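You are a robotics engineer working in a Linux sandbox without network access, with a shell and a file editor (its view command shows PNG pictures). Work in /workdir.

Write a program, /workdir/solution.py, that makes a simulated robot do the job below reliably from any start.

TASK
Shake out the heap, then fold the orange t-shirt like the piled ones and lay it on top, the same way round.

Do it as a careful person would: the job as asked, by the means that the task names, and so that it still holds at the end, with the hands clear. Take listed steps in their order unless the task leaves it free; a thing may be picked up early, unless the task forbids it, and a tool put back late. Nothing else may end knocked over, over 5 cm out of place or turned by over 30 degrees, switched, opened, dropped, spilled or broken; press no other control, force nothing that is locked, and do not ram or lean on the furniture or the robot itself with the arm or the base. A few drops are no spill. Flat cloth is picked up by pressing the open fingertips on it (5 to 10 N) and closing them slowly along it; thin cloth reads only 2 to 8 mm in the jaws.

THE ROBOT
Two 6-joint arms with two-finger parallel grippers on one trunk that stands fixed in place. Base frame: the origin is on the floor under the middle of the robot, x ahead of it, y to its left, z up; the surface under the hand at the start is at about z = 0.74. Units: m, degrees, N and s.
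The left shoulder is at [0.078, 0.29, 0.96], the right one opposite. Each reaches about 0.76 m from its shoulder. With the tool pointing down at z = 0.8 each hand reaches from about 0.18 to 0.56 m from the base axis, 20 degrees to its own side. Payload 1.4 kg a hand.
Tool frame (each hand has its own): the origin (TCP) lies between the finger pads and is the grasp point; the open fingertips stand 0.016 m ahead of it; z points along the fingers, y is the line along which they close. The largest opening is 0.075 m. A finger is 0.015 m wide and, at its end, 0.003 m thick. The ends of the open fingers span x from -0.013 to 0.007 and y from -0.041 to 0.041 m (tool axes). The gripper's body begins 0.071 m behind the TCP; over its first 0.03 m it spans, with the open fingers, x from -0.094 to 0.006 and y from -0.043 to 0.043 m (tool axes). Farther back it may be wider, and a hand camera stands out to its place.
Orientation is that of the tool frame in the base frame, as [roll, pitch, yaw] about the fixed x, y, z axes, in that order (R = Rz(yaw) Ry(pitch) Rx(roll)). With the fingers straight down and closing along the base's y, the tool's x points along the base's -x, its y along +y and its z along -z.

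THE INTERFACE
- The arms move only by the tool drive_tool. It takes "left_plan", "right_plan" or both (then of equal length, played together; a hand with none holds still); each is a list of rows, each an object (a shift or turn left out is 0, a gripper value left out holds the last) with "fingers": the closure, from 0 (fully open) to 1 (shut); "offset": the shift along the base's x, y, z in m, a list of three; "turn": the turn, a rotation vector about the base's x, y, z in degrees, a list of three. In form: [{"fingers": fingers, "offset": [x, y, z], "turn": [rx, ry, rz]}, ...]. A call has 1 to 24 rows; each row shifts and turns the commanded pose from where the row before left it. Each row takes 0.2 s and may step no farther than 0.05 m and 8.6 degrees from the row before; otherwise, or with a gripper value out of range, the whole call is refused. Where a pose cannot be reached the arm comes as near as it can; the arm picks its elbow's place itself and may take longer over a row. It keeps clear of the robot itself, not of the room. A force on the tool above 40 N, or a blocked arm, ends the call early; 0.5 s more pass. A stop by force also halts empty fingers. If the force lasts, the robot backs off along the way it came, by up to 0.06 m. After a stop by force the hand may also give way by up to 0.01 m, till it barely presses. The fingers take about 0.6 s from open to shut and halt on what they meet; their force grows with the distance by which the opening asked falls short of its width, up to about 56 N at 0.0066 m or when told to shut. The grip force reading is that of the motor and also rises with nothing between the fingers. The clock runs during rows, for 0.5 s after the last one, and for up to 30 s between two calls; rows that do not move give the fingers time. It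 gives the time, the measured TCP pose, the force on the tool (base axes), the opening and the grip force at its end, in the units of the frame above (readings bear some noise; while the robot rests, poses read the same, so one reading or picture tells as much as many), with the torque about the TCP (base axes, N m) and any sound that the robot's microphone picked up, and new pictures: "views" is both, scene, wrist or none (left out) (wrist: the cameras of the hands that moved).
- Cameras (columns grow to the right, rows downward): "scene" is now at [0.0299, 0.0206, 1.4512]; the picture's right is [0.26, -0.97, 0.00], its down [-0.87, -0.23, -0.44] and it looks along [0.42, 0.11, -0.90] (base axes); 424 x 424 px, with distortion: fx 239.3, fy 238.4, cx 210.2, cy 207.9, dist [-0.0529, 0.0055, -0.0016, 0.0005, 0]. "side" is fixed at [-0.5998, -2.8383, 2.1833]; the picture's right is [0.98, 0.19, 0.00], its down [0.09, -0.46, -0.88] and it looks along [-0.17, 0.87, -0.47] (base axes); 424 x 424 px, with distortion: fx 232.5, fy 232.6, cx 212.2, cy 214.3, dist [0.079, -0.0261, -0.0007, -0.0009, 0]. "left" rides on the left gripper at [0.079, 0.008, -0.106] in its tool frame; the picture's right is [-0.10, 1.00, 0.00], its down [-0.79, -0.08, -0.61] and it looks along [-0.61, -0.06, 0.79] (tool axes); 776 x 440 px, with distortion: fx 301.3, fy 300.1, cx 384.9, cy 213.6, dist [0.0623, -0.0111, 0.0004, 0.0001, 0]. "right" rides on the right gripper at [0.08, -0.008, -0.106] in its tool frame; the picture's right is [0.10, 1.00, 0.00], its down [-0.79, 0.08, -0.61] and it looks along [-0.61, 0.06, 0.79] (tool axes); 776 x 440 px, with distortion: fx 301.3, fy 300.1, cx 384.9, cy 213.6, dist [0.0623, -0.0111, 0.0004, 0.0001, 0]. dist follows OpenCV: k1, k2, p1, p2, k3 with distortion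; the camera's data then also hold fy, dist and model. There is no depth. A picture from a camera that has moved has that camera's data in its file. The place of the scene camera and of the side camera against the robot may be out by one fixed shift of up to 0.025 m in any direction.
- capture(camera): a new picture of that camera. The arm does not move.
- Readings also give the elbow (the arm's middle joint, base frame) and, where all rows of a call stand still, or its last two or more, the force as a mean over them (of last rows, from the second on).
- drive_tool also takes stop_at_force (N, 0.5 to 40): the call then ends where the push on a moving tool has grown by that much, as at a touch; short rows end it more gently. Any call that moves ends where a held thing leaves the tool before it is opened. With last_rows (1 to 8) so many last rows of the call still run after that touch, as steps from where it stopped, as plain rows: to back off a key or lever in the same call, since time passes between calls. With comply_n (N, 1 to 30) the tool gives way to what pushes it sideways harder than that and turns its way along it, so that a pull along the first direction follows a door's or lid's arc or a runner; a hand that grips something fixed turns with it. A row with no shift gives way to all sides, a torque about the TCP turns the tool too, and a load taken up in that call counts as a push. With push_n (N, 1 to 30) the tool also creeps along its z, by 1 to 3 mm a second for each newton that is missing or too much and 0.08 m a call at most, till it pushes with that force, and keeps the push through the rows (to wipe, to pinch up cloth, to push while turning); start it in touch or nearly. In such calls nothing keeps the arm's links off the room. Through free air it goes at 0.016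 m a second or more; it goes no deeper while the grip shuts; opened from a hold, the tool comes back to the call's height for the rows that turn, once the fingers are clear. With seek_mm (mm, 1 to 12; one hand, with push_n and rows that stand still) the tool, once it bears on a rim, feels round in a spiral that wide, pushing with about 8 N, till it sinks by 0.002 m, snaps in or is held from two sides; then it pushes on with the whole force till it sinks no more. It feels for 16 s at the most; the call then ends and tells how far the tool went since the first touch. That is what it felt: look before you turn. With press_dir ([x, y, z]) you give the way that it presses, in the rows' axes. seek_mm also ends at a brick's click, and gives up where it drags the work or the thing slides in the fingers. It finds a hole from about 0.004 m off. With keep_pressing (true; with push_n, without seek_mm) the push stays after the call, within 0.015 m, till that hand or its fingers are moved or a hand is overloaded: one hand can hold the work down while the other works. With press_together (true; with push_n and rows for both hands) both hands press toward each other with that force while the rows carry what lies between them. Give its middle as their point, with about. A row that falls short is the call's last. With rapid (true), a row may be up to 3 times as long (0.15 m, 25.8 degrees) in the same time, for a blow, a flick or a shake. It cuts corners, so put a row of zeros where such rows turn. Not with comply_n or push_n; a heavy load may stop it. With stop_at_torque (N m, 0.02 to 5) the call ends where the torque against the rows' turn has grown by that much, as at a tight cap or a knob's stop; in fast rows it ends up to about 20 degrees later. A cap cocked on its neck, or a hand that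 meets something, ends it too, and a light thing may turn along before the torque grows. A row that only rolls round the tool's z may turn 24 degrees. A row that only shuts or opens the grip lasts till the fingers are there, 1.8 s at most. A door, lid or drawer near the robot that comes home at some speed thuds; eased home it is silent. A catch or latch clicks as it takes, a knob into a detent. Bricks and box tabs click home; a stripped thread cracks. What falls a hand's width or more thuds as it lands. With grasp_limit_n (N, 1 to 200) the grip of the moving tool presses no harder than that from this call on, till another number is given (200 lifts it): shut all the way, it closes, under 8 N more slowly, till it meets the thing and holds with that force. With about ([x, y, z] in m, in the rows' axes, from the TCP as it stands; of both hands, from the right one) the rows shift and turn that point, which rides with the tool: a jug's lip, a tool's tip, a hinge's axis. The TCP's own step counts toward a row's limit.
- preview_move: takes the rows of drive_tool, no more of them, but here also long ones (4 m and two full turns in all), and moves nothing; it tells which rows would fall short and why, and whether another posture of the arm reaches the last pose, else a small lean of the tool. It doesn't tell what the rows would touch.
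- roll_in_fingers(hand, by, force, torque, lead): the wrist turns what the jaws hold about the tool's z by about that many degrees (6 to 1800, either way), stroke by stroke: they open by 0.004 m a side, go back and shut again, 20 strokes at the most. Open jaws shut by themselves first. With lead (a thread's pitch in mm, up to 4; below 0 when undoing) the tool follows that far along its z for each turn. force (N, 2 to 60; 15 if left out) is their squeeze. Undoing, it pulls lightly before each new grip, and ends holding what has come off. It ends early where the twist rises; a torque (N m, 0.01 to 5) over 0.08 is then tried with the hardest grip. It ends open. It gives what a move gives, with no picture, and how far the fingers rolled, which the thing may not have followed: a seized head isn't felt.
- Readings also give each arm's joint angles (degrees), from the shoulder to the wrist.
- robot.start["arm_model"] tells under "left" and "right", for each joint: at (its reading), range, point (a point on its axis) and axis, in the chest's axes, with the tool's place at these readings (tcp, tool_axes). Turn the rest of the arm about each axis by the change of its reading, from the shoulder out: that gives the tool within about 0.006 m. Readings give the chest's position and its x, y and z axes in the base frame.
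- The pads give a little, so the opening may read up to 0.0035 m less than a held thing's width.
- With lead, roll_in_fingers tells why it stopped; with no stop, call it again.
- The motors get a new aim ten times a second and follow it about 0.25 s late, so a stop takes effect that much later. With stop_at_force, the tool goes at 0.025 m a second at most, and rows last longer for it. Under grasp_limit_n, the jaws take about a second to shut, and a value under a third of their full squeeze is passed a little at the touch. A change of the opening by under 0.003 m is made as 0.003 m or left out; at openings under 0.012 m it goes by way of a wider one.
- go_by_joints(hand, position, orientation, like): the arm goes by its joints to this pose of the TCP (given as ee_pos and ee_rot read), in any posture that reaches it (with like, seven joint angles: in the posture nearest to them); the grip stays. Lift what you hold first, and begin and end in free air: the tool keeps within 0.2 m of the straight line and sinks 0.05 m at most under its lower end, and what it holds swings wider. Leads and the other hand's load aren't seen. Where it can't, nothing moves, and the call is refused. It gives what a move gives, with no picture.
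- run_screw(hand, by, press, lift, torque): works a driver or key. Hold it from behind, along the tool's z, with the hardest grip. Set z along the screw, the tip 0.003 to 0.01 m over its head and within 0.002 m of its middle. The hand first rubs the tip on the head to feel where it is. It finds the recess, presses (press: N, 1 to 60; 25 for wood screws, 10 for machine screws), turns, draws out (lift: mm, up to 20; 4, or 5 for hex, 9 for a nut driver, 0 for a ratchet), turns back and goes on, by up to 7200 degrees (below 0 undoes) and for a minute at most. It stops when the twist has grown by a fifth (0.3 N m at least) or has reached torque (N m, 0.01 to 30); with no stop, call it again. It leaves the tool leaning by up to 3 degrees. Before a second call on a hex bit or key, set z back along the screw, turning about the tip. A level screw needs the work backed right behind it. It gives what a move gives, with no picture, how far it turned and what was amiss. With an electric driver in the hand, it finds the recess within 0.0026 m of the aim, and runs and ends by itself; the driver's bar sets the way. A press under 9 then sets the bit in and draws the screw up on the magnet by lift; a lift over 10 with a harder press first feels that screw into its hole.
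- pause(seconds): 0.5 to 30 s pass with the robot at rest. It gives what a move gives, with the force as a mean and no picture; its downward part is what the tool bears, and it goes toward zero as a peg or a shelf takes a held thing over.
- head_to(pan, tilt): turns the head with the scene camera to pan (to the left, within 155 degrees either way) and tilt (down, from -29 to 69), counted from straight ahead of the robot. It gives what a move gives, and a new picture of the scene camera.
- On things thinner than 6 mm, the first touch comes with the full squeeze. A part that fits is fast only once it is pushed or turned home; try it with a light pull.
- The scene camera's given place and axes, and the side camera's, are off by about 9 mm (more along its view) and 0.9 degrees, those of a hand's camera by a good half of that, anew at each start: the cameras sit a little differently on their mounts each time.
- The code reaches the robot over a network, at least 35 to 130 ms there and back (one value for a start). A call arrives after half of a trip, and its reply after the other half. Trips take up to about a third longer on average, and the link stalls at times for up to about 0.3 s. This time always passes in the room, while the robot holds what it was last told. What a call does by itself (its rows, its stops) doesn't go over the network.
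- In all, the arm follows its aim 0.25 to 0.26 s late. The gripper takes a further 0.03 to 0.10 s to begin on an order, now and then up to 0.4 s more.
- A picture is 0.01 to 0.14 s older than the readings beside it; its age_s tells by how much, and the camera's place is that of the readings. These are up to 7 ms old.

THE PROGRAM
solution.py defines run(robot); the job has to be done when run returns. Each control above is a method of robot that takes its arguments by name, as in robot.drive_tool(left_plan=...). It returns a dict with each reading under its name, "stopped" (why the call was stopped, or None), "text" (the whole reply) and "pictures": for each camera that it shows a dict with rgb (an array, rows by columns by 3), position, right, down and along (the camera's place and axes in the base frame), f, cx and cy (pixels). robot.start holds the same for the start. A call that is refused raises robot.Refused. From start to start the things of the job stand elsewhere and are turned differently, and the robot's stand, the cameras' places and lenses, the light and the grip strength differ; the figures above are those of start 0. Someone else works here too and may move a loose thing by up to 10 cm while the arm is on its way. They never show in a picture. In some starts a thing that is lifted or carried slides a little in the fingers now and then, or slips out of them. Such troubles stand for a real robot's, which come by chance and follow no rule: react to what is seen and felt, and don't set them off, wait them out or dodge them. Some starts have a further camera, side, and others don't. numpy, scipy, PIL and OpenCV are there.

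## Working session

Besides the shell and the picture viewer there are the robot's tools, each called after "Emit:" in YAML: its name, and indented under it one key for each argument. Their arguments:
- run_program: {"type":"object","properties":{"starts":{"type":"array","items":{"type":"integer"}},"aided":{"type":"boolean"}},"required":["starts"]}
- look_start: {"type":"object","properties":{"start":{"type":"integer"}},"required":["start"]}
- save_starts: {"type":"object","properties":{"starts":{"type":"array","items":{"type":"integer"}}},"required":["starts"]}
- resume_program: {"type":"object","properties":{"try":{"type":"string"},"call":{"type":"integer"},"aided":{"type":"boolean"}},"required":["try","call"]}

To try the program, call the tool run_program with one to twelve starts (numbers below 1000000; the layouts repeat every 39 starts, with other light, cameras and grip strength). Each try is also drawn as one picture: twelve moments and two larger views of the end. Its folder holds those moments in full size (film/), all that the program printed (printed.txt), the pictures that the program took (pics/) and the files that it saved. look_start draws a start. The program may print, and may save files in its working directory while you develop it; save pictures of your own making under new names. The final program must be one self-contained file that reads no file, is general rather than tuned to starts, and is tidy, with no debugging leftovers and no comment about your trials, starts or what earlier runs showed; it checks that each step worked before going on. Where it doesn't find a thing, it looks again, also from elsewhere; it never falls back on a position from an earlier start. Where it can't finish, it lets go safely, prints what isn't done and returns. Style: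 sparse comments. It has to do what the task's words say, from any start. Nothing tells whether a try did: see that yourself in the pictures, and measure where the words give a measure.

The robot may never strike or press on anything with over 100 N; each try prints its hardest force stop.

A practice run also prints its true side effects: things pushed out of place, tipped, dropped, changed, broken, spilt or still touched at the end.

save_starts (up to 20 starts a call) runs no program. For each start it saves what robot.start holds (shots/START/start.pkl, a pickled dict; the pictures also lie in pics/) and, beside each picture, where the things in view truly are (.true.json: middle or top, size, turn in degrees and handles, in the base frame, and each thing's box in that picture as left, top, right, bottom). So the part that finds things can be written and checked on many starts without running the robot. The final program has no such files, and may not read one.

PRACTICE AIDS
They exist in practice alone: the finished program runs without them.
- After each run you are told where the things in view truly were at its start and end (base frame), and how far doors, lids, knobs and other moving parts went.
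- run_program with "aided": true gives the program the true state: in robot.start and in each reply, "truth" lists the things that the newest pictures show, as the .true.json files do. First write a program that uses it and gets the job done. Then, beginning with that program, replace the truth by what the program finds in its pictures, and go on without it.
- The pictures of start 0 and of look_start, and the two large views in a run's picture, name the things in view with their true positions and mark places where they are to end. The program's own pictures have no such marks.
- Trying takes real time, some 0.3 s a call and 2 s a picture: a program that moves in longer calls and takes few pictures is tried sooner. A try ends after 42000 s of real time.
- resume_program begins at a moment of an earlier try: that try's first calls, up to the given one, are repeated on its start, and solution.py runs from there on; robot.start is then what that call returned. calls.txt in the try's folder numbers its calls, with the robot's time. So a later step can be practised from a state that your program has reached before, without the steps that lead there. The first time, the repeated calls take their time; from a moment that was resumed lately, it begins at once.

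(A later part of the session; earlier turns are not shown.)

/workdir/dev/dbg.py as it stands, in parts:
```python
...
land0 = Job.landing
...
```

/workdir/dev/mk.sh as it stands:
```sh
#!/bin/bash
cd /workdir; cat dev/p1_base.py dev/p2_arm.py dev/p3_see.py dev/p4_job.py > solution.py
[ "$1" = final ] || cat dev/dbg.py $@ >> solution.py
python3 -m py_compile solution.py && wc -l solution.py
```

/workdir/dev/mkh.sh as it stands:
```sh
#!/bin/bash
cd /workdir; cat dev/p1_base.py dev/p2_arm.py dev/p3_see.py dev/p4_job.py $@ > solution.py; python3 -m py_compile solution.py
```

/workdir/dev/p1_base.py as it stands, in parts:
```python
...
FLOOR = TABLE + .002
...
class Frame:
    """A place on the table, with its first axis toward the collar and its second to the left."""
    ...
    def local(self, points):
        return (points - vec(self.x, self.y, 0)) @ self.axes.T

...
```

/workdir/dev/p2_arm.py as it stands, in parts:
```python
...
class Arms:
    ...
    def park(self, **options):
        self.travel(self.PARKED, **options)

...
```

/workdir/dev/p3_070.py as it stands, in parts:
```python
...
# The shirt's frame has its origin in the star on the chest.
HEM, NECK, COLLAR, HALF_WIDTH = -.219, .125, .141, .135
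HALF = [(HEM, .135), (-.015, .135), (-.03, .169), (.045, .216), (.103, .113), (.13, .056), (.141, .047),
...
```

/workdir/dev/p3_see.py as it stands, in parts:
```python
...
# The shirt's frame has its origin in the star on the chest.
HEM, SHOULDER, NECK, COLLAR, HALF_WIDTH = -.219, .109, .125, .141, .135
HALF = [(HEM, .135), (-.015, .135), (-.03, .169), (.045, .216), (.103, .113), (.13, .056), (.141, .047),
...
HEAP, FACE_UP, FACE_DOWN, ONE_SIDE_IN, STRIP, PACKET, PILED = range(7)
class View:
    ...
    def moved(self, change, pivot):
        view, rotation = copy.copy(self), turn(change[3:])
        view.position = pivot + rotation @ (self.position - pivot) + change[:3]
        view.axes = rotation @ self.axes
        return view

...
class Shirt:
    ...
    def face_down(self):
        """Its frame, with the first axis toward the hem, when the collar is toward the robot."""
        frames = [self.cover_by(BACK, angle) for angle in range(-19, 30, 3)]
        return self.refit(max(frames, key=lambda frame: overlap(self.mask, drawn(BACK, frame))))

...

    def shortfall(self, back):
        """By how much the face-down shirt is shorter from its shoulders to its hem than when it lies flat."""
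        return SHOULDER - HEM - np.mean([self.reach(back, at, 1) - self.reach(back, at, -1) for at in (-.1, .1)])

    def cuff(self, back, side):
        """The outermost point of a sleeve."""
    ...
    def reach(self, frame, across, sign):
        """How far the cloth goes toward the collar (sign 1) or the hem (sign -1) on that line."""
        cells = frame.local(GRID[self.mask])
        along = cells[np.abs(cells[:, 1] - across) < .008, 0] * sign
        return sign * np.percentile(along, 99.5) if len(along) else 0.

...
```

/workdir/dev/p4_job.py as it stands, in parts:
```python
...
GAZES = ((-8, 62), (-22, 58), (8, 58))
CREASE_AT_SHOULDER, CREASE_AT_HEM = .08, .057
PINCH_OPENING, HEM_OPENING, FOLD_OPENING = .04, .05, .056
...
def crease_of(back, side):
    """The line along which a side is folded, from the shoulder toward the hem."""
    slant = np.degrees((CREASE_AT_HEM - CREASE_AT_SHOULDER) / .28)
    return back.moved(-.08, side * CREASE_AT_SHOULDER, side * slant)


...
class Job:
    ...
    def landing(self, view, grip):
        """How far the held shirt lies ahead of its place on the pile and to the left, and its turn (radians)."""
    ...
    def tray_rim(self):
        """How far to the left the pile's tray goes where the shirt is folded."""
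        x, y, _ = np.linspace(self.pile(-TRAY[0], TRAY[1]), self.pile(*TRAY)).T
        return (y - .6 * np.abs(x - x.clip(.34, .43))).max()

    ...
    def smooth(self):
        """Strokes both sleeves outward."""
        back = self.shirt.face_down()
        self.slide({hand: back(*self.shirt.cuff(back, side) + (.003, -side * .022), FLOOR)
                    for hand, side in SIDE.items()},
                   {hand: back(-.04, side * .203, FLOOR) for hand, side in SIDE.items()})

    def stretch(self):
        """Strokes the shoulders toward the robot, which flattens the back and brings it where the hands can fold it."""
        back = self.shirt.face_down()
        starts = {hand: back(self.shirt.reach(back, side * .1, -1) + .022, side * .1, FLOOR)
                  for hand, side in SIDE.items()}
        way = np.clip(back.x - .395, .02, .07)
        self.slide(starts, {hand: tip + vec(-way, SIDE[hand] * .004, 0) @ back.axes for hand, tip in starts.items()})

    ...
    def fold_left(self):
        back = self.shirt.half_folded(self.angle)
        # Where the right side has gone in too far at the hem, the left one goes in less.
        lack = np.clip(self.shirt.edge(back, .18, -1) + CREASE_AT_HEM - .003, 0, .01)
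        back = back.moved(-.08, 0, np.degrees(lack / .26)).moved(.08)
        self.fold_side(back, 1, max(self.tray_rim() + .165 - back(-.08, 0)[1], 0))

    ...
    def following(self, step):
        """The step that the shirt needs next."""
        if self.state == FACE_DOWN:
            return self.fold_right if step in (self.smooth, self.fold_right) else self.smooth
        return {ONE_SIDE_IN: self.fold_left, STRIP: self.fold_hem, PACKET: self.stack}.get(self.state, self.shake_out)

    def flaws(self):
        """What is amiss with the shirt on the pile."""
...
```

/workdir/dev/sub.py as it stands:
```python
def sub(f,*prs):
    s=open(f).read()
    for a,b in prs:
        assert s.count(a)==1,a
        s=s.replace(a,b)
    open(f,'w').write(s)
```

View /workdir/m.png

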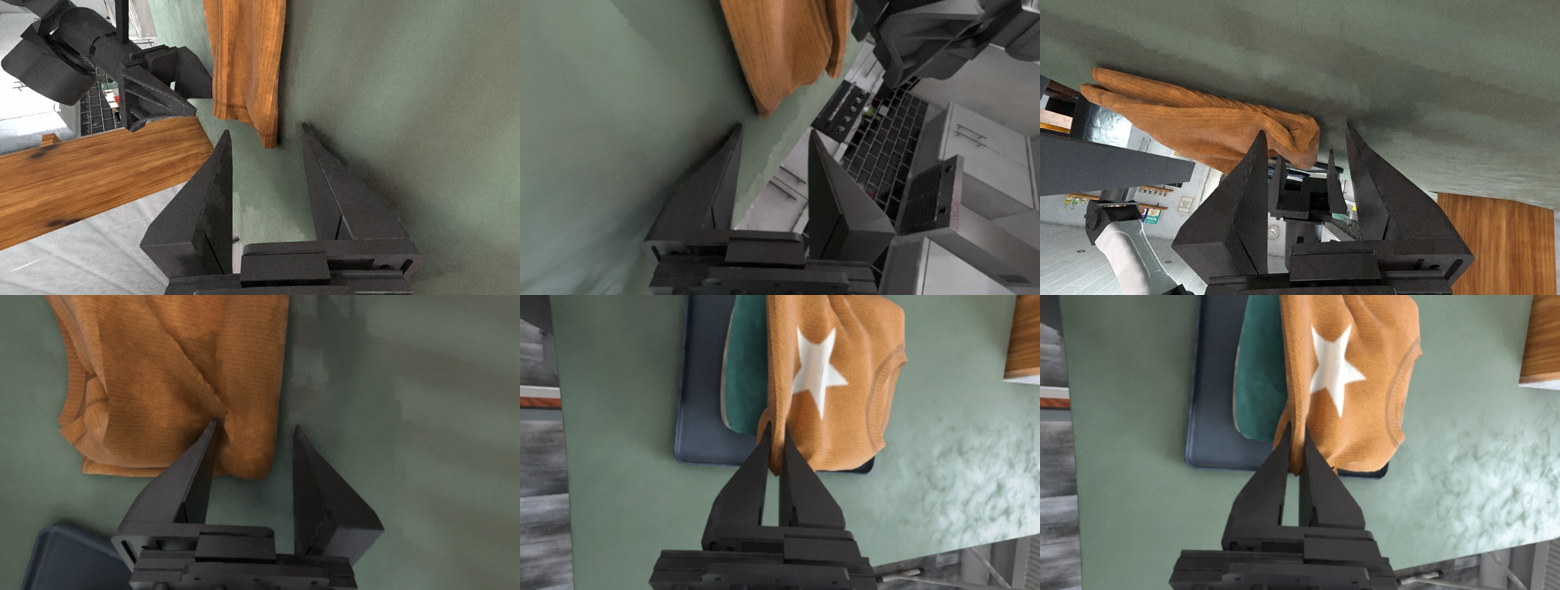

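```bash
cd /workdir && ls -d runs/0[56]*_start*/log.txt | cut -d/ -f2 | cut -d_ -f1 | uniq -c | tr '\n' ' '; cat dev/hc.py | head -40; grep -n "see:\| T c" $(ls runs/069_start*/log.txt | head -1) | cut -c1-230 | tail -22
```

```text
     12 050      12 051      12 052       1 053      12 054       1 055       1 056      12 057      12 058      12 059      12 060      12 061      12 062      12 063 # hc.py dirs : hem corners (across, from the middle) stage by stage, and the hang
import sys,re,numpy as np,ast
sys.path.insert(0,'/workdir/dev'); from sv import *
def g(T,k): return np.array(ast.literal_eval(re.search(k+r' (\[\[.*?\]\]|\[.*?\])',T).group(1)))
for d in sys.argv[1:]:
    L=open(d+'/log.txt').read().split('\n'); s='%-3s'%d.split('start')[-1]
    def pts(l): return np.array([m.split() for m in re.findall(r'\| [lr] \[([^\]]*)\]',l)],float)
    def first(k): return [i for i,l in enumerate(L) if k in l]
    def box(i):
        j=[k for k in range(i) if ' box ' in L[k]][-1]; m=re.search(r'box \((\S+) (\S+) (\S+)\) (\S+) x',L[j]); return Frame(*map(float,m.groups()[:3])),L[j-1],float(m.group(4))
    try:
        f,T,_=box(first('fold_hem>')[0]); s+=' strip %s'%(f.local(g(T,'own')[:2])[:,1]*1e3).round().astype(int)
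        i=first('fold_hem>carry')[-1]; o=f.local(g(L[i+1],'own')[:2]); h=f.local(pts(L[i]))
        s+=' held %s z%s hands %s'%((o[:,1]*1e3).round().astype(int),((o[:,2]-h[:,2])*1e3).round().astype(int),(h[:,1]*1e3).round().astype(int))
        f,T,ln=box(first('stack>gather')[-1]); s+=' table %s'%(f.local(g(T,'own')[:2])[:,1]*1e3).round().astype(int)
        for i in (first('stack>roll') or first('swing>'))[:2]:
            h=pts(L[i]); v=h[0]-h[1]; f=Frame(*h.mean(0)[:2],np.degrees(np.arctan2(v[1],v[0]))-90); n=f.local(g(L[i+1],'neck'))
            s+=' | %s neck %d,%d drop-len %d'%((f.local(g(L[i+1],'own')[:2])[:,1]*1e3).round().astype(int),n[0]*1e3,n[1]*1e3,(h[:,2].mean()-n[2]-ln)*1e3)
    except IndexError: pass
    print(s.replace('[ ','[').replace('  ',' '))ls: cannot access 'runs/069_start*/log.txt': No such file or directory
```

```bash
cd /workdir && cat > dev/hc2.py <<'E'
import sys,re,numpy as np,ast,glob
exec(open('/workdir/dev/p1_base.py').read())
def g(T,k): return np.array(ast.literal_eval(re.search(k+r' (\[\[.*?\]\]|\[.*?\])',T).group(1)))
R=[]
for d in sorted(glob.glob('/workdir/runs/05[789]_start*')+glob.glob('/workdir/runs/06[0-3]_start*'))+sys.argv[1:]:
    L=open(d+'/log.txt').read().split('\n')
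    def first(k): return [i for i,l in enumerate(L) if k in l]
    def pts(l): return np.array([m.split() for m in re.findall(r'\| [lr] \[([^\]]*)\]',l)],float)
    def box(i):
        j=[k for k in range(i) if ' box ' in L[k]][-1]; m=re.search(r'box \((\S+) (\S+) (\S+)\) (\S+) x (\S+)',L[j]); return Frame(*map(float,m.groups()[:3])),L[j-1],float(m.group(5))
    try:
        f,T,w=box(first('fold_hem>')[0]); a=f.local(g(T,'own')[:2])[:,1]
        f,T,_=box(first('stack>gather')[-1]); b=f.local(g(T,'own')[:2])[:,1]
        i=first('stack>swing')[0]; h=pts(L[i]); v=h[0]-h[1]; f=Frame(*h.mean(0)[:2],np.degrees(np.arctan2(v[1],v[0]))-90); c=f.local(g(L[i+1],'own')[:2])[:,1]
        T=[l for l in L if ' T c' in l][-1]; P=[l for l in L if ' T c' in l and 'pile (' in l][-1]; p=Frame(*map(float,re.search(r'pile \((\S+) (\S+) (\S+)\)',P).groups()))
        e=p.local(g(T,'own')[:2])[:,1]-p.local(g(T,'c'))[1]
        R.append([int(d.split('start')[-1]),w*1e3,*a*1e3,*b*1e3,*c*1e3,*e*1e3,len(first('peek'))/2])
    except Exception as ex: pass
R=np.array(R); np.set_printoptions(linewidth=200,suppress=True)
print(len(R)); print('start w | strip l r | packet | hang | end | drapes'); print(R.mean(0).round(1)); print(R.std(0).round(1)); print(np.corrcoef(R.T)[[8,9]].round(2))
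print(R[np.argsort(R[:,9])][:10].round()); print(R[np.argsort(-R[:,8])][:5].round())
E
python dev/hc2.py
```

```text
80
start w | strip l r | packet | hang | end | drapes
[195.9 136.  -10.   12.5   5.5 -22.5  20.8 -21.5  13.9 -38.    1.4]
[93.5  6.  13.8 12.5 23.1 22.6 18.6 24.7 17.7 25.5  1. ]
[[ 0.02  0.01  0.49 -0.27  0.79 -0.38  0.84 -0.43  1.   -0.28  0.18]
 [ 0.07 -0.28 -0.4   0.41 -0.47  0.75 -0.45  0.83 -0.28  1.    0.01]]
[[277. 136.  -3.  13.   6. -57.  35. -57.  19. -89.   1.]
 [199. 138.   1.  13.   2. -53.  19. -51.   9. -88.   1.]
 [248. 139.  18.   8.  29. -40.  50. -32.  20. -86.   1.]
 [314. 139.  -4. -31.   6. -82.  18. -86.  19. -80.   2.]
 [173. 144.   3.  16.  18. -55.  25. -53.  -2. -79.   3.]
 [ 70. 138.  -5.  15.  22. -33.  32. -36.  26. -78.   0.]
 [ 43. 134. -24.  13.  -0. -53.  15. -48.  16. -77.   0.]
 [158. 132.   1.  -0.  51. -23.  55. -32.  60. -75.   3.]
 [242. 138.   2.  17.  21. -37.  43. -37.  29. -70.   2.]
 [322. 131.  -9.  14.  12. -39.  26. -49.  24. -65.   1.]]
[[236. 126.  44.  10.  78. -29.  80. -32.  73. -45.   2.]
 [158. 132.   1.  -0.  51. -23.  55. -32.  60. -75.   3.]
 [179. 142.  -4.  -9.  38. -60.  48. -66.  49. -54.   3.]
 [302. 137.   0.   1.  28. -16.  21. -51.  49. -45.   3.]
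 [ 56. 130.  20.  19.  71. -36.  51. -49.  45. -55.   0.]]
```

```bash
cd /workdir && python - <<'E'
exec(open('dev/sub.py').read())
sub('dev/p4_job.py',
('''        """Strokes both sleeves outward."""
        back = self.shirt.face_down()
''','''        """Strokes both sleeves outward, clear of the tray."""
        back = self.shirt.face_down()
        goal = back.moved(-.04, max(self.tray_rim() + .233 - back(-.04, 0)[1], 0))
'''),("{hand: back(-.04, side * .203, FLOOR)","{hand: goal(0, side * .203, FLOOR)"),
('''        """Strokes the shoulders toward the robot, which flattens the back and brings it where the hands can fold it."""''','''        """Strokes the shoulders toward the robot, to flatten the back and bring it where the hands can fold it."""'''),
("way = np.clip(back.x - .395, .02, .07)","way = np.clip(back.x - .4, .018, .07)"),
("CREASE_AT_SHOULDER, CREASE_AT_HEM = .08, .057","CREASE_AT_SHOULDER, CREASE_AT_HEM = .08, {-1: .05, 1: .056}"),
("(CREASE_AT_HEM - CREASE_AT_SHOULDER)","(CREASE_AT_HEM[side] - CREASE_AT_SHOULDER)"),
("+ CREASE_AT_HEM - .003, 0, .01)","+ CREASE_AT_HEM[-1] + .002, 0, .01)"),
('''        if self.state == FACE_DOWN:
            return self.fold_right if step in (self.smooth, self.fold_right) else self.smooth
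''','''        if self.state == FACE_DOWN:
            if step in (self.stretch, self.fold_right):
                return self.fold_right
            return self.stretch if step == self.smooth else self.smooth
'''))
sub('dev/p3_see.py',('''    def shortfall(self, back):
        """By how much the face-down shirt is shorter from its shoulders to its hem than when it lies flat."""
        return SHOULDER - HEM - np.mean([self.reach(back, at, 1) - self.reach(back, at, -1) for at in (-.1, .1)])

''',''),
("HEM, SHOULDER, NECK, COLLAR, HALF_WIDTH = -.219, .109, .125, .141, .135","HEM, NECK, COLLAR, HALF_WIDTH = -.219, .125, .141, .135"))
E
sed -n 80,140p dev/dbg.py; cat dev/dry.py | head -60
```

```text
    AG[0] = out[1]; NA[0] += 1; cv2.imwrite('al%02d.jpg' % NA[0], im[:350]); return out
Shirt.align = align
down0 = Job.set_down
def set_down(self, wish, *a):
    log('       wish', {h: wish[h][0][:2].round(3).tolist() for h in wish}); return down0(self, wish, *a)
Job.set_down = set_down
cal0 = Job.calibrate
def calibrate(self):
    cal0(self); pickle.dump((self.camera_shift, self.camera_turn, {h: c.shift for h, c in self.cameras.items()}, self.gaze), open('state.pkl', 'wb'))
Job.calibrate = calibrate
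def restore(self, run):
    self.camera_shift, self.camera_turn, shifts, self.gaze = pickle.load(open('/workdir/runs/%s_start%d/state.pkl' % (run, START), 'rb'))
    self.cameras = {h: HandCamera.__new__(HandCamera) for h in HANDS}
    for h in HANDS: self.cameras[h].shift = shifts[h]
over0 = Job.overhang
def overhang(self, back, side, goal):
    e = over0(self, back, side, goal); v = self.bare_view(); f = self.shirt.follow(v, back, side, goal)
    log('       overhang', side, {h: round(float(x) * 1e3, 1) for h, x in e.items()}, 'body', (goal.local(f(0, 0))[:2] * 1e3).round(), round(f.angle - goal.angle, 1))
    A, B = np.meshgrid(np.arange(.27, -.19, -.002), np.arange(.24, -.24, -.002), indexing='ij')
    im = np.ascontiguousarray(np.nan_to_num(v.sample(f.world(np.dstack([A, B, A * 0 + .75])))).clip(0, 255).astype(np.uint8)[:, :, ::-1])
    for y in (0, -.08, .08): cv2.line(im, (int((.24 - y) / .002), 0), (int((.24 - y) / .002), 230), (255, 255, 0), 1)
    cv2.imwrite('ov%03d.jpg' % self.robot.n, im); return e
Job.overhang = overhang
land0 = Job.landing
def landing(self):
    f = land0(self); log('       landing', (np.array(f) * 1e3).round()); return f
Job.landing = landing
def minit(self, *a): Exception.__init__(self, *a); log('   ' + type(self).__name__.upper(), *a); print(type(self).__name__, *a)
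Failed.__init__ = minit
ch0 = Shirt.changed
def changed(self, view):
    c = ch0(self, view); log('       changed %.3f' % c); return c
Shirt.changed = changed
import sys,os,pickle,json,numpy as np,traceback
from scipy.spatial.transform import Rotation as Rot
exec(''.join(open(f'/workdir/dev/{n}.py').read() for n in('p1_base','p2_arm','p3_see','p4_job')))
def tf(T):
    o=[t for t in T if 'orange' in t['name']][0]; c=np.array(o['own_corners']); hem=c[:2].mean(0); d=o['neck']-hem; a=np.degrees(np.arctan2(d[1],d[0]))
    p=[t for t in T if 'teal' in t['name']][0]
    return Frame(*hem[:2],a).moved(.219),Frame(*p['centre'][:2],p['yaw']+90)
Job.standing=lambda s,h:(vec(*s.wish[h][0][:2],s.arms.pose(h)[0][2]),s.wish[h][1])
d0=Job.set_down
def sd(s,w,*a): r=d0x(s,w,*a); s.bias=dict.fromkeys(HANDS,np.zeros(3)); return r
def d0x(s,w,*a): s.wish={h:(p[0]*vec(1,1,0)+UP*(.743+abs(p[1][2,1])*a[0]/2),p[1]) for h,p in w.items()}; return d0(s,w,*a)
Job.set_down=sd
class Fake:
    class Refused(Exception): pass
    def __init__(s,n):
        s.start=pickle.load(open(f'/workdir/shots/{n%39}/start.pkl','rb'))
        s.truth=json.load(open(f'/workdir/shots/{n%39}/pics/000_scene.true.json'))['things']
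        s.r=dict(s.start,stopped=None,text=''); s.stats={}; s.pile=None
        s.p={h:np.array(s.r[h+'_ee_pos']) for h in HANDS}
        s.R={h:Rot.from_euler('xyz',s.r[h+'_ee_rot'],degrees=True) for h in s.p}
    def drive_tool(s,left_plan=None,right_plan=None,rapid=False,**k):
        s.r=dict(s.r); st=traceback.extract_stack(); fr=[f for f in st if f.filename=='<string>']
        tag='%s:%d>%s'%(fr[0].name,fr[0].lineno,fr[1].name if len(fr)>2 else '')
        for i in range(len(left_plan or right_plan)):
            A={}
            for h,pl in(('left',left_plan),('right',right_plan)):
                if pl:
                    row=pl[i]; m=3 if rapid else 1
                    if np.linalg.norm(row['offset'])>.05*m or np.linalg.norm(row['turn'])>8.6*m: print('REFUSED',tag,row)
                    s.p[h]=s.p[h]+row['offset']; s.R[h]=Rot.from_rotvec(row['turn'],degrees=True)*s.R[h]
                    if 'fingers' in row: s.r[h+'_finger_gap']=round(max(.007,.075*(1-row['fingers'])),4)
                R=s.R[h].as_matrix(); tip=s.p[h]+TIP*R[:,2]; A[h]=a=Posture(h,tip,R)
                tr=a.clearance
                s.note(tag,'slack'+h[0],a.slack,-2); s.note(tag,'trunk'+h[0],tr*1e3,4)
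                if 'travel' in [f.name for f in fr]: s.note(tag,'z'+h[0],(tip[2]-(.82 if np.linalg.norm(s.pile.local(tip)[:2])<.16 else .75))*1e3,8)
                p=s.p[h].copy(); p[2]=max(p[2],.743-.016*R[2,2])
                s.r[h+'_ee_pos']=p.tolist(); s.r[h+'_ee_rot']=s.R[h].as_euler('xyz',degrees=True).tolist(); s.r[h+'_force']=[0,0,7]
            if os.environ.get('V') and min(a.slack for a in A.values())<-2: print(tag,{h:(s.p[h].round(3),a.joints.round()) for h,a in A.items() if a.slack<-2})
            s.note(tag,'gap',gaps(A['left'].balls[None],A['right'].balls[None])[0,0]*1e3,25)
        s.r['time']+=.5+.2*len(left_plan or right_plan)
        return s.r
    def note(s,tag,k,v,lim):
        if v<lim: d=s.stats.setdefault(tag,{}); d[k]=min(d.get(k,1e9),round(float(v)))
def dpeek(j):
    arms, held = j.arms, dict(j.arms.aim)
    upright = held['right'][0] + UP * .005, facing(j.pile.angle - 90, -32, 10)
    arms.carry(*arms.chain({**held, 'right': upright}), rest=1)
    tip,att=arms.aim['right']; cam=tip+att@vec(.08,-.008,-.122)
    if os.environ.get('P'): print('   pile %.2f %.2f %d cam'%(j.pile.x,j.pile.y,j.pile.angle),(j.pile.local(cam)*1e3).round(),'looks',(j.pile.axes@att@vec(-.61,.06,.79)).round(2),'turn %.0f left %.0f'%tuple(np.linalg.norm(turn_between(held[h][1],arms.aim[h][1])) for h in HANDS[::-1]))
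    arms.carry(held)
if __name__=='__main__':
  for n in (map(int,sys.argv[1:]) if sys.argv[1:] else range(20)):
    r=Fake(n); j=Job(r); S,j.pile=tf(r.truth); r.pile=j.pile; a=j.arms; a.pile=j.pile; arrange=a.arrange; j.bare_view=lambda:0
    a.park()
    a.travel(arrange({'left': (S(-.02, 0, .79), facing(S.angle, -10)),'right': (j.pile(0, 0, .83), facing(j.pile.angle, -10))})); a.go(arrange(shifted(a.aim,UP*.07)))
    def shape(c,f): sh=Shirt.__new__(Shirt); sh.mask=drawn(c,f); sh.rise=0; sh.changed=lambda v:0; sh.spread=sh.face_down=lambda:f; sh.half_folded=lambda a:f; j.shirt=sh
    shape(SHIRT,S)
    def look(): a.park(); shape(SHIRT,Frame(.51,(S.y+j.berth().y)/2,S.angle/3))
    j.look=look; j.overhang=lambda *a:dict(left=0,right=0); Q=[vec(.015,0,0),vec(-.015,.015*(-1)**n,.25*(-1)**(n//2))]; j.track_pile=lambda:0; find_pile=lambda v:None; fold_edge=lambda *a:-.07; j.peek=lambda:(dpeek(j),0); j.landing=lambda *a:Q.pop()
    j.shake_out(); a.park(); S=j.berth().moved(.03); shape(SHIRT*(-1,.9),S); j.smooth(); a.park(); S=Frame(.41,S.y,S.angle); rim=j.tray_rim(); shape(SHIRT*(-1,1),S)
```

```bash
cd /workdir && python - <<'E'
s=open('dev/dry.py').read()
s=s.replace("j.smooth(); a.park(); S=Frame","j.smooth(); a.park(); j.stretch(); a.park(); S=Frame")
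open('dev/dry.py','w').write(s)
s=open('dev/dbg.py').read()
s=s.replace("def landing(self):\n    f = land0(self);","def landing(self, *a):\n    f = land0(self, *a);")
open('dev/dbg.py','w').write(s)
E
python dev/dry.py 0 8 35 12; dev/mk.sh; cp dev/p4_job.py dev/p4_093.py
```

```text
0 t 200 {}
8 t 203 {}
1482 solution.pyTraceback (most recent call last):
  File "/workdir/dev/dry.py", line 53, in <module>
    r=Fake(n); j=Job(r); S,j.pile=tf(r.truth); r.pile=j.pile; a=j.arms; a.pile=j.pile; arrange=a.arrange; j.bare_view=lambda:0
  File "/workdir/dev/dry.py", line 16, in __init__
    s.start=pickle.load(open(f'/workdir/shots/{n%39}/start.pkl','rb'))
                        ~~~~^^^^^^^^^^^^^^^^^^^^^^^^^^^^^^^^^^^^^^^^^
FileNotFoundError: [Errno 2] No such file or directory: '/workdir/shots/35/start.pkl'
```

Emit:
run_program:
  starts: [675,676,677,678,679,680,681,682,683,684,691,692]
  aided: true

```text
start 675: the program ran to its end; ended at 342 s after 134 calls; force stops 0; side effects: none; picture: runs/093_start675/film.png
truly, at the start (base frame, m): orange baby t-shirt middle [0.427, 0.252, 0.742], its own corners (two of the hem, then the upper outer ends) [[0.304, 0.442, 0.742], [0.21, 0.19, 0.744], [0.436, 0.025, 0.743], [0.583, 0.417, 0.743]], the middle of its top edge [0.578, 0.195, 0.742], 100% lying open; folded teal t-shirt middle [0.368, -0.177, 0.794], turned -100.0 degrees; folded blue t-shirt middle [0.371, -0.183, 0.774], turned -99.0 degrees; folded cream t-shirt middle [0.368, -0.186, 0.754], turned -101.0 degrees; clothes tray middle [0.369, -0.176, 0.746], turned -100.0 degrees
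truly, at the end (base frame, m): orange baby t-shirt middle [0.359, -0.174, 0.818], its own corners (two of the hem, then the upper outer ends) [[0.412, -0.165, 0.812], [0.411, -0.2, 0.81], [0.393, -0.155, 0.831], [0.371, -0.168, 0.815]], the middle of its top edge [0.456, -0.191, 0.805], 30% lying open
truly, parts that move: pizza box lid turns from 90 (shut) to 0 (open) degrees: 0 at the start, 0 to 0 on the way, 0 at the end
Missed the fingers got no hold of the shirt

start 676: the program ran to its end; ended at 298 s after 117 calls; force stops 0; side effects: none; picture: runs/093_start676/film.png
truly, at the start (base frame, m): orange baby t-shirt middle [0.374, 0.14, 0.742], its own corners (two of the hem, then the upper outer ends) [[0.214, 0.301, 0.742], [0.173, 0.035, 0.744], [0.429, -0.079, 0.743], [0.492, 0.334, 0.743]], the middle of its top edge [0.533, 0.116, 0.742], 100% lying open; folded teal t-shirt middle [0.324, -0.296, 0.794], turned -63.0 degrees; folded blue t-shirt middle [0.325, -0.292, 0.774], turned -62.0 degrees; folded cream t-shirt middle [0.324, -0.295, 0.754], turned -64.0 degrees; clothes tray middle [0.324, -0.295, 0.746], turned -63.0 degrees
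truly, at the end (base frame, m): orange baby t-shirt middle [0.317, -0.294, 0.817], its own corners (two of the hem, then the upper outer ends) [[0.359, -0.243, 0.81], [0.364, -0.258, 0.809], [0.341, -0.253, 0.829], [0.327, -0.29, 0.812]], the middle of its top edge [0.401, -0.251, 0.804], 29% lying open; folded teal t-shirt middle [0.324, -0.296, 0.794], turned -63.0 degrees; folded blue t-shirt middle [0.325, -0.292, 0.774], turned -62.0 degrees; folded cream t-shirt middle [0.324, -0.295, 0.754], turned -64.0 degrees; clothes tray middle [0.324, -0.295, 0.746], turned -63.0 degrees
END c [-5.  5.] top 0.841 neck [89.  5.]

start 677: the program ran to its end; ended at 280 s after 114 calls; force stops 0; side effects: none; picture: runs/093_start677/film.png
truly, at the start (base frame, m): orange baby t-shirt middle [0.467, 0.064, 0.742], its own corners (two of the hem, then the upper outer ends) [[0.28, 0.192, 0.742], [0.289, -0.076, 0.744], [0.562, -0.142, 0.743], [0.547, 0.276, 0.743]], the middle of its top edge [0.627, 0.07, 0.742], 100% lying open; folded teal t-shirt middle [0.373, -0.405, 0.794], turned -64.0 degrees; folded blue t-shirt middle [0.374, -0.4, 0.774], turned -64.0 degrees; folded cream t-shirt middle [0.373, -0.403, 0.754], turned -65.0 degrees; clothes tray middle [0.373, -0.404, 0.746], turned -64.0 degrees
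truly, at the end (base frame, m): orange baby t-shirt middle [0.369, -0.404, 0.818], its own corners (two of the hem, then the upper outer ends) [[0.41, -0.344, 0.811], [0.433, -0.401, 0.815], [0.394, -0.389, 0.826], [0.373, -0.398, 0.809]], the middle of its top edge [0.455, -0.363, 0.8], 29% lying open; folded teal t-shirt middle [0.372, -0.405, 0.794], turned -64.0 degrees; folded blue t-shirt middle [0.374, -0.4, 0.774], turned -64.0 degrees; folded cream t-shirt middle [0.373, -0.403, 0.754], turned -65.0 degrees; clothes tray middle [0.373, -0.404, 0.746], turned -64.0 degrees
END c [-2.  2.] top 0.839 neck [93.  1.]

start 678: the program ran to its end; ended at 307 s after 126 calls; force stops 0; side effects: none; picture: runs/093_start678/film.png
truly, at the start (base frame, m): orange baby t-shirt middle [0.39, 0.091, 0.742], its own corners (two of the hem, then the upper outer ends) [[0.213, 0.232, 0.742], [0.203, -0.037, 0.744], [0.47, -0.121, 0.743], [0.485, 0.297, 0.743]], the middle of its top edge [0.55, 0.085, 0.742], 100% lying open; folded teal t-shirt middle [0.382, -0.279, 0.794], turned -111.0 degrees; folded blue t-shirt middle [0.384, -0.287, 0.774], turned -111.0 degrees; folded cream t-shirt middle [0.381, -0.288, 0.754], turned -112.0 degrees; clothes tray middle [0.383, -0.279, 0.746], turned -111.0 degrees
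truly, at the end (base frame, m): orange baby t-shirt middle [0.389, -0.276, 0.818], its own corners (two of the hem, then the upper outer ends) [[0.461, -0.244, 0.813], [0.407, -0.349, 0.806], [0.442, -0.279, 0.816], [0.404, -0.248, 0.813]], the middle of its top edge [0.467, -0.317, 0.796], 30% lying open; folded teal t-shirt middle [0.381, -0.278, 0.794], turned -112.0 degrees; folded blue t-shirt middle [0.384, -0.286, 0.774], turned -111.0 degrees; folded cream t-shirt middle [0.38, -0.287, 0.754], turned -112.0 degrees; clothes tray middle [0.383, -0.279, 0.746], turned -111.0 degrees
END c [7. 5.] top 0.841 neck [94. -4.]

start 679: the program ran to its end; ended at 315 s after 131 calls; force stops 0; side effects: none; picture: runs/093_start679/film.png
truly, at the start (base frame, m): orange baby t-shirt middle [0.419, 0.196, 0.742], its own corners (two of the hem, then the upper outer ends) [[0.246, 0.343, 0.742], [0.228, 0.074, 0.744], [0.492, -0.019, 0.743], [0.52, 0.398, 0.743]], the middle of its top edge [0.579, 0.185, 0.742], 100% lying open; folded teal t-shirt middle [0.361, -0.213, 0.794], turned -105.0 degrees; folded blue t-shirt middle [0.363, -0.221, 0.774], turned -104.0 degrees; folded cream t-shirt middle [0.36, -0.223, 0.754], turned -106.0 degrees; clothes tray middle [0.362, -0.213, 0.746], turned -105.0 degrees
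truly, at the end (base frame, m): orange baby t-shirt middle [0.353, -0.209, 0.816], its own corners (two of the hem, then the upper outer ends) [[0.436, -0.189, 0.806], [0.377, -0.305, 0.793], [0.404, -0.207, 0.816], [0.362, -0.181, 0.813]], the middle of its top edge [0.447, -0.222, 0.806], 31% lying open

start 680: the program ran to its end; ended at 304 s after 122 calls; force stops 0; side effects: none; picture: runs/093_start680/film.png
truly, at the start (base frame, m): orange baby t-shirt middle [0.426, 0.028, 0.742], its own corners (two of the hem, then the upper outer ends) [[0.237, 0.154, 0.742], [0.25, -0.115, 0.744], [0.523, -0.176, 0.743], [0.503, 0.241, 0.743]], the middle of its top edge [0.586, 0.036, 0.742], 100% lying open; folded teal t-shirt middle [0.325, -0.377, 0.794], turned -72.0 degrees; folded blue t-shirt middle [0.328, -0.37, 0.774], turned -72.0 degrees; folded cream t-shirt middle [0.326, -0.374, 0.754], turned -73.0 degrees; clothes tray middle [0.325, -0.376, 0.746], turned -72.0 degrees
truly, at the end (base frame, m): orange baby t-shirt middle [0.333, -0.382, 0.819], its own corners (two of the hem, then the upper outer ends) [[0.383, -0.336, 0.81], [0.396, -0.397, 0.812], [0.349, -0.363, 0.833], [0.35, -0.393, 0.823]], the middle of its top edge [0.413, -0.34, 0.792], 29% lying open; folded teal t-shirt middle [0.324, -0.377, 0.794], turned -72.0 degrees; folded blue t-shirt middle [0.327, -0.37, 0.774], turned -72.0 degrees; folded cream t-shirt middle [0.326, -0.374, 0.754], turned -73.0 degrees; clothes tray middle [0.325, -0.376, 0.746], turned -72.0 degrees
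END c [ 7. -8.] top 0.843 neck [96.  8.]

start 681: the program ran to its end; ended at 285 s after 118 calls; force stops 0; side effects: none; picture: runs/093_start681/film.png
truly, at the start (base frame, m): orange baby t-shirt middle [0.4, 0.163, 0.742], its own corners (two of the hem, then the upper outer ends) [[0.211, 0.289, 0.742], [0.225, 0.02, 0.744], [0.498, -0.041, 0.743], [0.476, 0.376, 0.743]], the middle of its top edge [0.56, 0.171, 0.742], 100% lying open; folded teal t-shirt middle [0.401, -0.278, 0.794], turned -81.0 degrees; folded blue t-shirt middle [0.405, -0.271, 0.774], turned -81.0 degrees; folded cream t-shirt middle [0.403, -0.275, 0.754], turned -82.0 degrees; clothes tray middle [0.402, -0.277, 0.746], turned -81.0 degrees
truly, at the end (base frame, m): orange baby t-shirt middle [0.393, -0.279, 0.819], its own corners (two of the hem, then the upper outer ends) [[0.43, -0.246, 0.808], [0.46, -0.308, 0.811], [0.423, -0.253, 0.831], [0.39, -0.273, 0.812]], the middle of its top edge [0.494, -0.268, 0.8], 31% lying open; folded teal t-shirt middle [0.401, -0.278, 0.794], turned -81.0 degrees; folded blue t-shirt middle [0.405, -0.271, 0.774], turned -81.0 degrees; folded cream t-shirt middle [0.403, -0.275, 0.754], turned -82.0 degrees; clothes tray middle [0.402, -0.277, 0.746], turned -81.0 degrees
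END c [-8.  0.] top 0.843 neck [93. -5.]

start 682: the program ran to its end; ended at 306 s after 119 calls; force stops 0; side effects: none; picture: runs/093_start682/film.png
truly, at the start (base frame, m): orange baby t-shirt middle [0.421, 0.123, 0.742], its own corners (two of the hem, then the upper outer ends) [[0.221, 0.229, 0.742], [0.26, -0.037, 0.744], [0.538, -0.071, 0.743], [0.477, 0.342, 0.743]], the middle of its top edge [0.58, 0.146, 0.742], 100% lying open; folded teal t-shirt middle [0.409, -0.33, 0.794], turned -102.0 degrees; folded blue t-shirt middle [0.412, -0.338, 0.774], turned -101.0 degrees; folded cream t-shirt middle [0.408, -0.341, 0.754], turned -102.0 degrees; clothes tray middle [0.41, -0.33, 0.746], turned -102.0 degrees
truly, at the end (base frame, m): orange baby t-shirt middle [0.408, -0.332, 0.817], its own corners (two of the hem, then the upper outer ends) [[0.473, -0.298, 0.814], [0.454, -0.374, 0.815], [0.469, -0.341, 0.807], [0.442, -0.339, 0.812]], the middle of its top edge [0.496, -0.358, 0.801], 30% lying open; folded teal t-shirt middle [0.409, -0.33, 0.794], turned -102.0 degrees; folded blue t-shirt middle [0.412, -0.338, 0.774], turned -101.0 degrees; folded cream t-shirt middle [0.408, -0.34, 0.754], turned -102.0 degrees; clothes tray middle [0.41, -0.33, 0.746], turned -102.0 degrees
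END c [-1. -2.] top 0.837 neck [91. -9.]

start 683: the program ran to its end; ended at 293 s after 122 calls; force stops 0; side effects: none; picture: runs/093_start683/film.png
truly, at the start (base frame, m): orange baby t-shirt middle [0.421, 0.1, 0.742], its own corners (two of the hem, then the upper outer ends) [[0.256, 0.254, 0.742], [0.226, -0.013, 0.744], [0.485, -0.118, 0.743], [0.532, 0.298, 0.743]], the middle of its top edge [0.581, 0.082, 0.742], 100% lying open; folded teal t-shirt middle [0.381, -0.333, 0.794], turned -94.0 degrees; folded blue t-shirt middle [0.384, -0.334, 0.774], turned -94.0 degrees; folded cream t-shirt middle [0.381, -0.338, 0.754], turned -95.0 degrees; clothes tray middle [0.382, -0.332, 0.746], turned -94.0 degrees
truly, at the end (base frame, m): orange baby t-shirt middle [0.375, -0.331, 0.818], its own corners (two of the hem, then the upper outer ends) [[0.425, -0.284, 0.814], [0.424, -0.373, 0.809], [0.436, -0.31, 0.817], [0.388, -0.312, 0.809]], the middle of its top edge [0.476, -0.34, 0.796], 31% lying open; folded teal t-shirt middle [0.381, -0.333, 0.794], turned -94.0 degrees; folded blue t-shirt middle [0.384, -0.334, 0.774], turned -94.0 degrees; folded cream t-shirt middle [0.381, -0.338, 0.754], turned -95.0 degrees; clothes tray middle [0.382, -0.332, 0.746], turned -94.0 degrees
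END c [-6.  2.] top 0.84 neck [95. -0.]

start 684: the program ran to its end; ended at 298 s after 121 calls; force stops 0; side effects: none; picture: runs/093_start684/film.png
truly, at the start (base frame, m): orange baby t-shirt middle [0.433, 0.066, 0.742], its own corners (two of the hem, then the upper outer ends) [[0.226, 0.157, 0.742], [0.286, -0.106, 0.744], [0.565, -0.118, 0.743], [0.473, 0.289, 0.743]], the middle of its top edge [0.59, 0.102, 0.742], 100% lying open; folded teal t-shirt middle [0.357, -0.358, 0.794], turned -100.0 degrees; folded blue t-shirt middle [0.36, -0.365, 0.774], turned -100.0 degrees; folded cream t-shirt middle [0.356, -0.368, 0.754], turned -101.0 degrees; clothes tray middle [0.358, -0.358, 0.746], turned -100.0 degrees
truly, at the end (base frame, m): orange baby t-shirt middle [0.351, -0.367, 0.819], its own corners (two of the hem, then the upper outer ends) [[0.397, -0.4, 0.807], [0.386, -0.394, 0.809], [0.384, -0.353, 0.829], [0.372, -0.344, 0.817]], the middle of its top edge [0.445, -0.38, 0.802], 30% lying open; folded teal t-shirt middle [0.357, -0.358, 0.794], turned -100.0 degrees; folded blue t-shirt middle [0.36, -0.365, 0.774], turned -100.0 degrees; folded cream t-shirt middle [0.356, -0.368, 0.754], turned -101.0 degrees; clothes tray middle [0.358, -0.358, 0.746], turned -100.0 degrees
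END c [ -4. -10.] top 0.841 neck [90. -6.]

start 691: the program ran to its end; ended at 298 s after 115 calls; force stops 0; side effects: none; picture: runs/093_start691/film.png
truly, at the start (base frame, m): orange baby t-shirt middle [0.502, 0.213, 0.742], its own corners (two of the hem, then the upper outer ends) [[0.347, 0.377, 0.742], [0.3, 0.112, 0.744], [0.552, -0.009, 0.743], [0.626, 0.403, 0.743]], the middle of its top edge [0.661, 0.184, 0.742], 100% lying open; folded teal t-shirt middle [0.42, -0.228, 0.794], turned -117.0 degrees; folded blue t-shirt middle [0.422, -0.233, 0.774], turned -117.0 degrees; folded cream t-shirt middle [0.418, -0.233, 0.754], turned -118.0 degrees; clothes tray middle [0.421, -0.228, 0.746], turned -117.0 degrees
truly, at the end (base frame, m): orange baby t-shirt middle [0.422, -0.231, 0.818], its own corners (two of the hem, then the upper outer ends) [[0.508, -0.186, 0.809], [0.444, -0.292, 0.813], [0.445, -0.233, 0.818], [0.466, -0.215, 0.809]], the middle of its top edge [0.501, -0.275, 0.796], 30% lying open; folded teal t-shirt middle [0.42, -0.228, 0.794], turned -117.0 degrees
END c [ 3. -2.] top 0.844 neck [94. -5.]

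start 692: the program ran to its end; ended at 311 s after 122 calls; force stops 0; side effects: none; picture: runs/093_start692/film.png
truly, at the start (base frame, m): orange baby t-shirt middle [0.403, 0.232, 0.742], its own corners (two of the hem, then the upper outer ends) [[0.278, 0.42, 0.742], [0.187, 0.167, 0.744], [0.415, 0.005, 0.743], [0.557, 0.399, 0.743]], the middle of its top edge [0.555, 0.177, 0.742], 100% lying open; folded teal t-shirt middle [0.385, -0.164, 0.794], turned -76.0 degrees; folded blue t-shirt middle [0.389, -0.157, 0.774], turned -75.0 degrees; folded cream t-shirt middle [0.387, -0.16, 0.754], turned -76.0 degrees; clothes tray middle [0.386, -0.163, 0.746], turned -76.0 degrees
truly, at the end (base frame, m): orange baby t-shirt middle [0.393, -0.166, 0.818], its own corners (two of the hem, then the upper outer ends) [[0.443, -0.112, 0.811], [0.45, -0.191, 0.809], [0.413, -0.157, 0.816], [0.408, -0.135, 0.816]], the middle of its top edge [0.48, -0.154, 0.792], 29% lying open
```

```bash
cd /workdir; python dev/fin.py 093 675 676 677 678 679 680 681 682 683 684 691 692 | cut -c1-130; cp m.png m1.png; python dev/ov.py runs/093_start*; for d in runs/093_start*; do echo ${d: -3} $(grep overhang $d/log.txt | sed "s/ *overhang //; s/{'left': //; s/'right': //; s/} body.*/;/"); done
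```

```text
 675 beyond near   3 far  -6 right  -6 left   1 | size 173 x 153 (176 x 158) fill 0.91 turn   2 star [-24.  -3.] Missed the finger
 676 beyond near  -1 far   2 right  -7 left  -0 | size 177 x 150 (176 x 158) fill 0.93 turn  -1 star [-26.  -2.] END c [-5.  5.] t
 677 beyond near  -3 far   2 right  -7 left  -1 | size 175 x 149 (176 x 158) fill 0.93 turn   2 star [-22.  -1.] END c [-2.  2.] t
 678 beyond near -11 far  -6 right   6 left   5 | size 159 x 169 (176 x 158) fill 0.86 turn  -4 star [-22.   2.] END c [7. 5.] top
 679 beyond near   2 far   5 right   6 left   4 | size 182 x 168 (176 x 158) fill 0.92 turn  -2 star [-21.  17.] 
 680 beyond near  -9 far   4 right   5 left   6 | size 171 x 169 (176 x 158) fill 0.85 turn   3 star [-6. -6.] END c [ 7. -8.] top
 681 beyond near   2 far  -3 right  -7 left  -1 | size 175 x 150 (176 x 158) fill 0.93 turn  -1 star [-21.  -2.] END c [-8.  0.] t
 682 beyond near  -3 far  -7 right   7 left  -1 | size 166 x 164 (176 x 158) fill 0.88 turn  -7 star [-22.  -1.] END c [-1. -2.] t
 683 beyond near  -1 far   2 right   6 left  -5 | size 177 x 159 (176 x 158) fill 0.90 turn   1 star [-16.  -1.] END c [-6.  2.] t
 684 beyond near   0 far  -6 right   5 left  -2 | size 170 x 160 (176 x 158) fill 0.87 turn  -3 star [-24.  -4.] END c [ -4. -10.]
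 691 beyond near  -8 far -11 right  -0 left   7 | size 157 x 165 (176 x 158) fill 0.87 turn  -3 star [-12.  -4.] END c [ 3. -2.] t
 692 beyond near -11 far   1 right   5 left  -6 | size 166 x 158 (176 x 158) fill 0.89 turn  -4 star [-11. -11.] 
675 -1 7.9, 5.3; -1 3.8, -3.2; 1 -4.6, 1.2;
676 -1 -0.4, -2.6; 1 1.0, -8.6;
677 -1 9.0, 1.7; -1 5.1, 0.4; -1 1.4, -0.4; 1 -7.2, -2.1;
678 -1 6.4, 2.2; -1 2.0, 0.6; 1 5.2, 0.7; 1 1.4, -0.5;
679 -1 1.1, 5.6; -1 0.4, -0.5; 1 -6.1, -9.8;
680 -1 -3.5, 5.6; -1 -1.5, 0.6; 1 -7.8, 2.4;
681 -1 13.1, 7.0; -1 -0.6, -1.0; 1 0.2, -6.3;
682 -1 5.1, 10.5; -1 -2.2, -2.4; 1 -5.2, 1.9;
683 -1 13.1, 3.1; -1 9.0, 6.2; -1 0.6, 0.0; 1 0.6, -1.9;
684 -1 8.3, 10.5; -1 2.4, 4.6; -1 -0.3, 0.9; 1 -5.5, 0.7;
691 -1 -4.7, -3.8; 1 -3.8, -3.6;
692 -1 5.3, 1.4; -1 1.2, -0.6; 1 -1.5, 5.1; 1 -3.3, 1.8;
```

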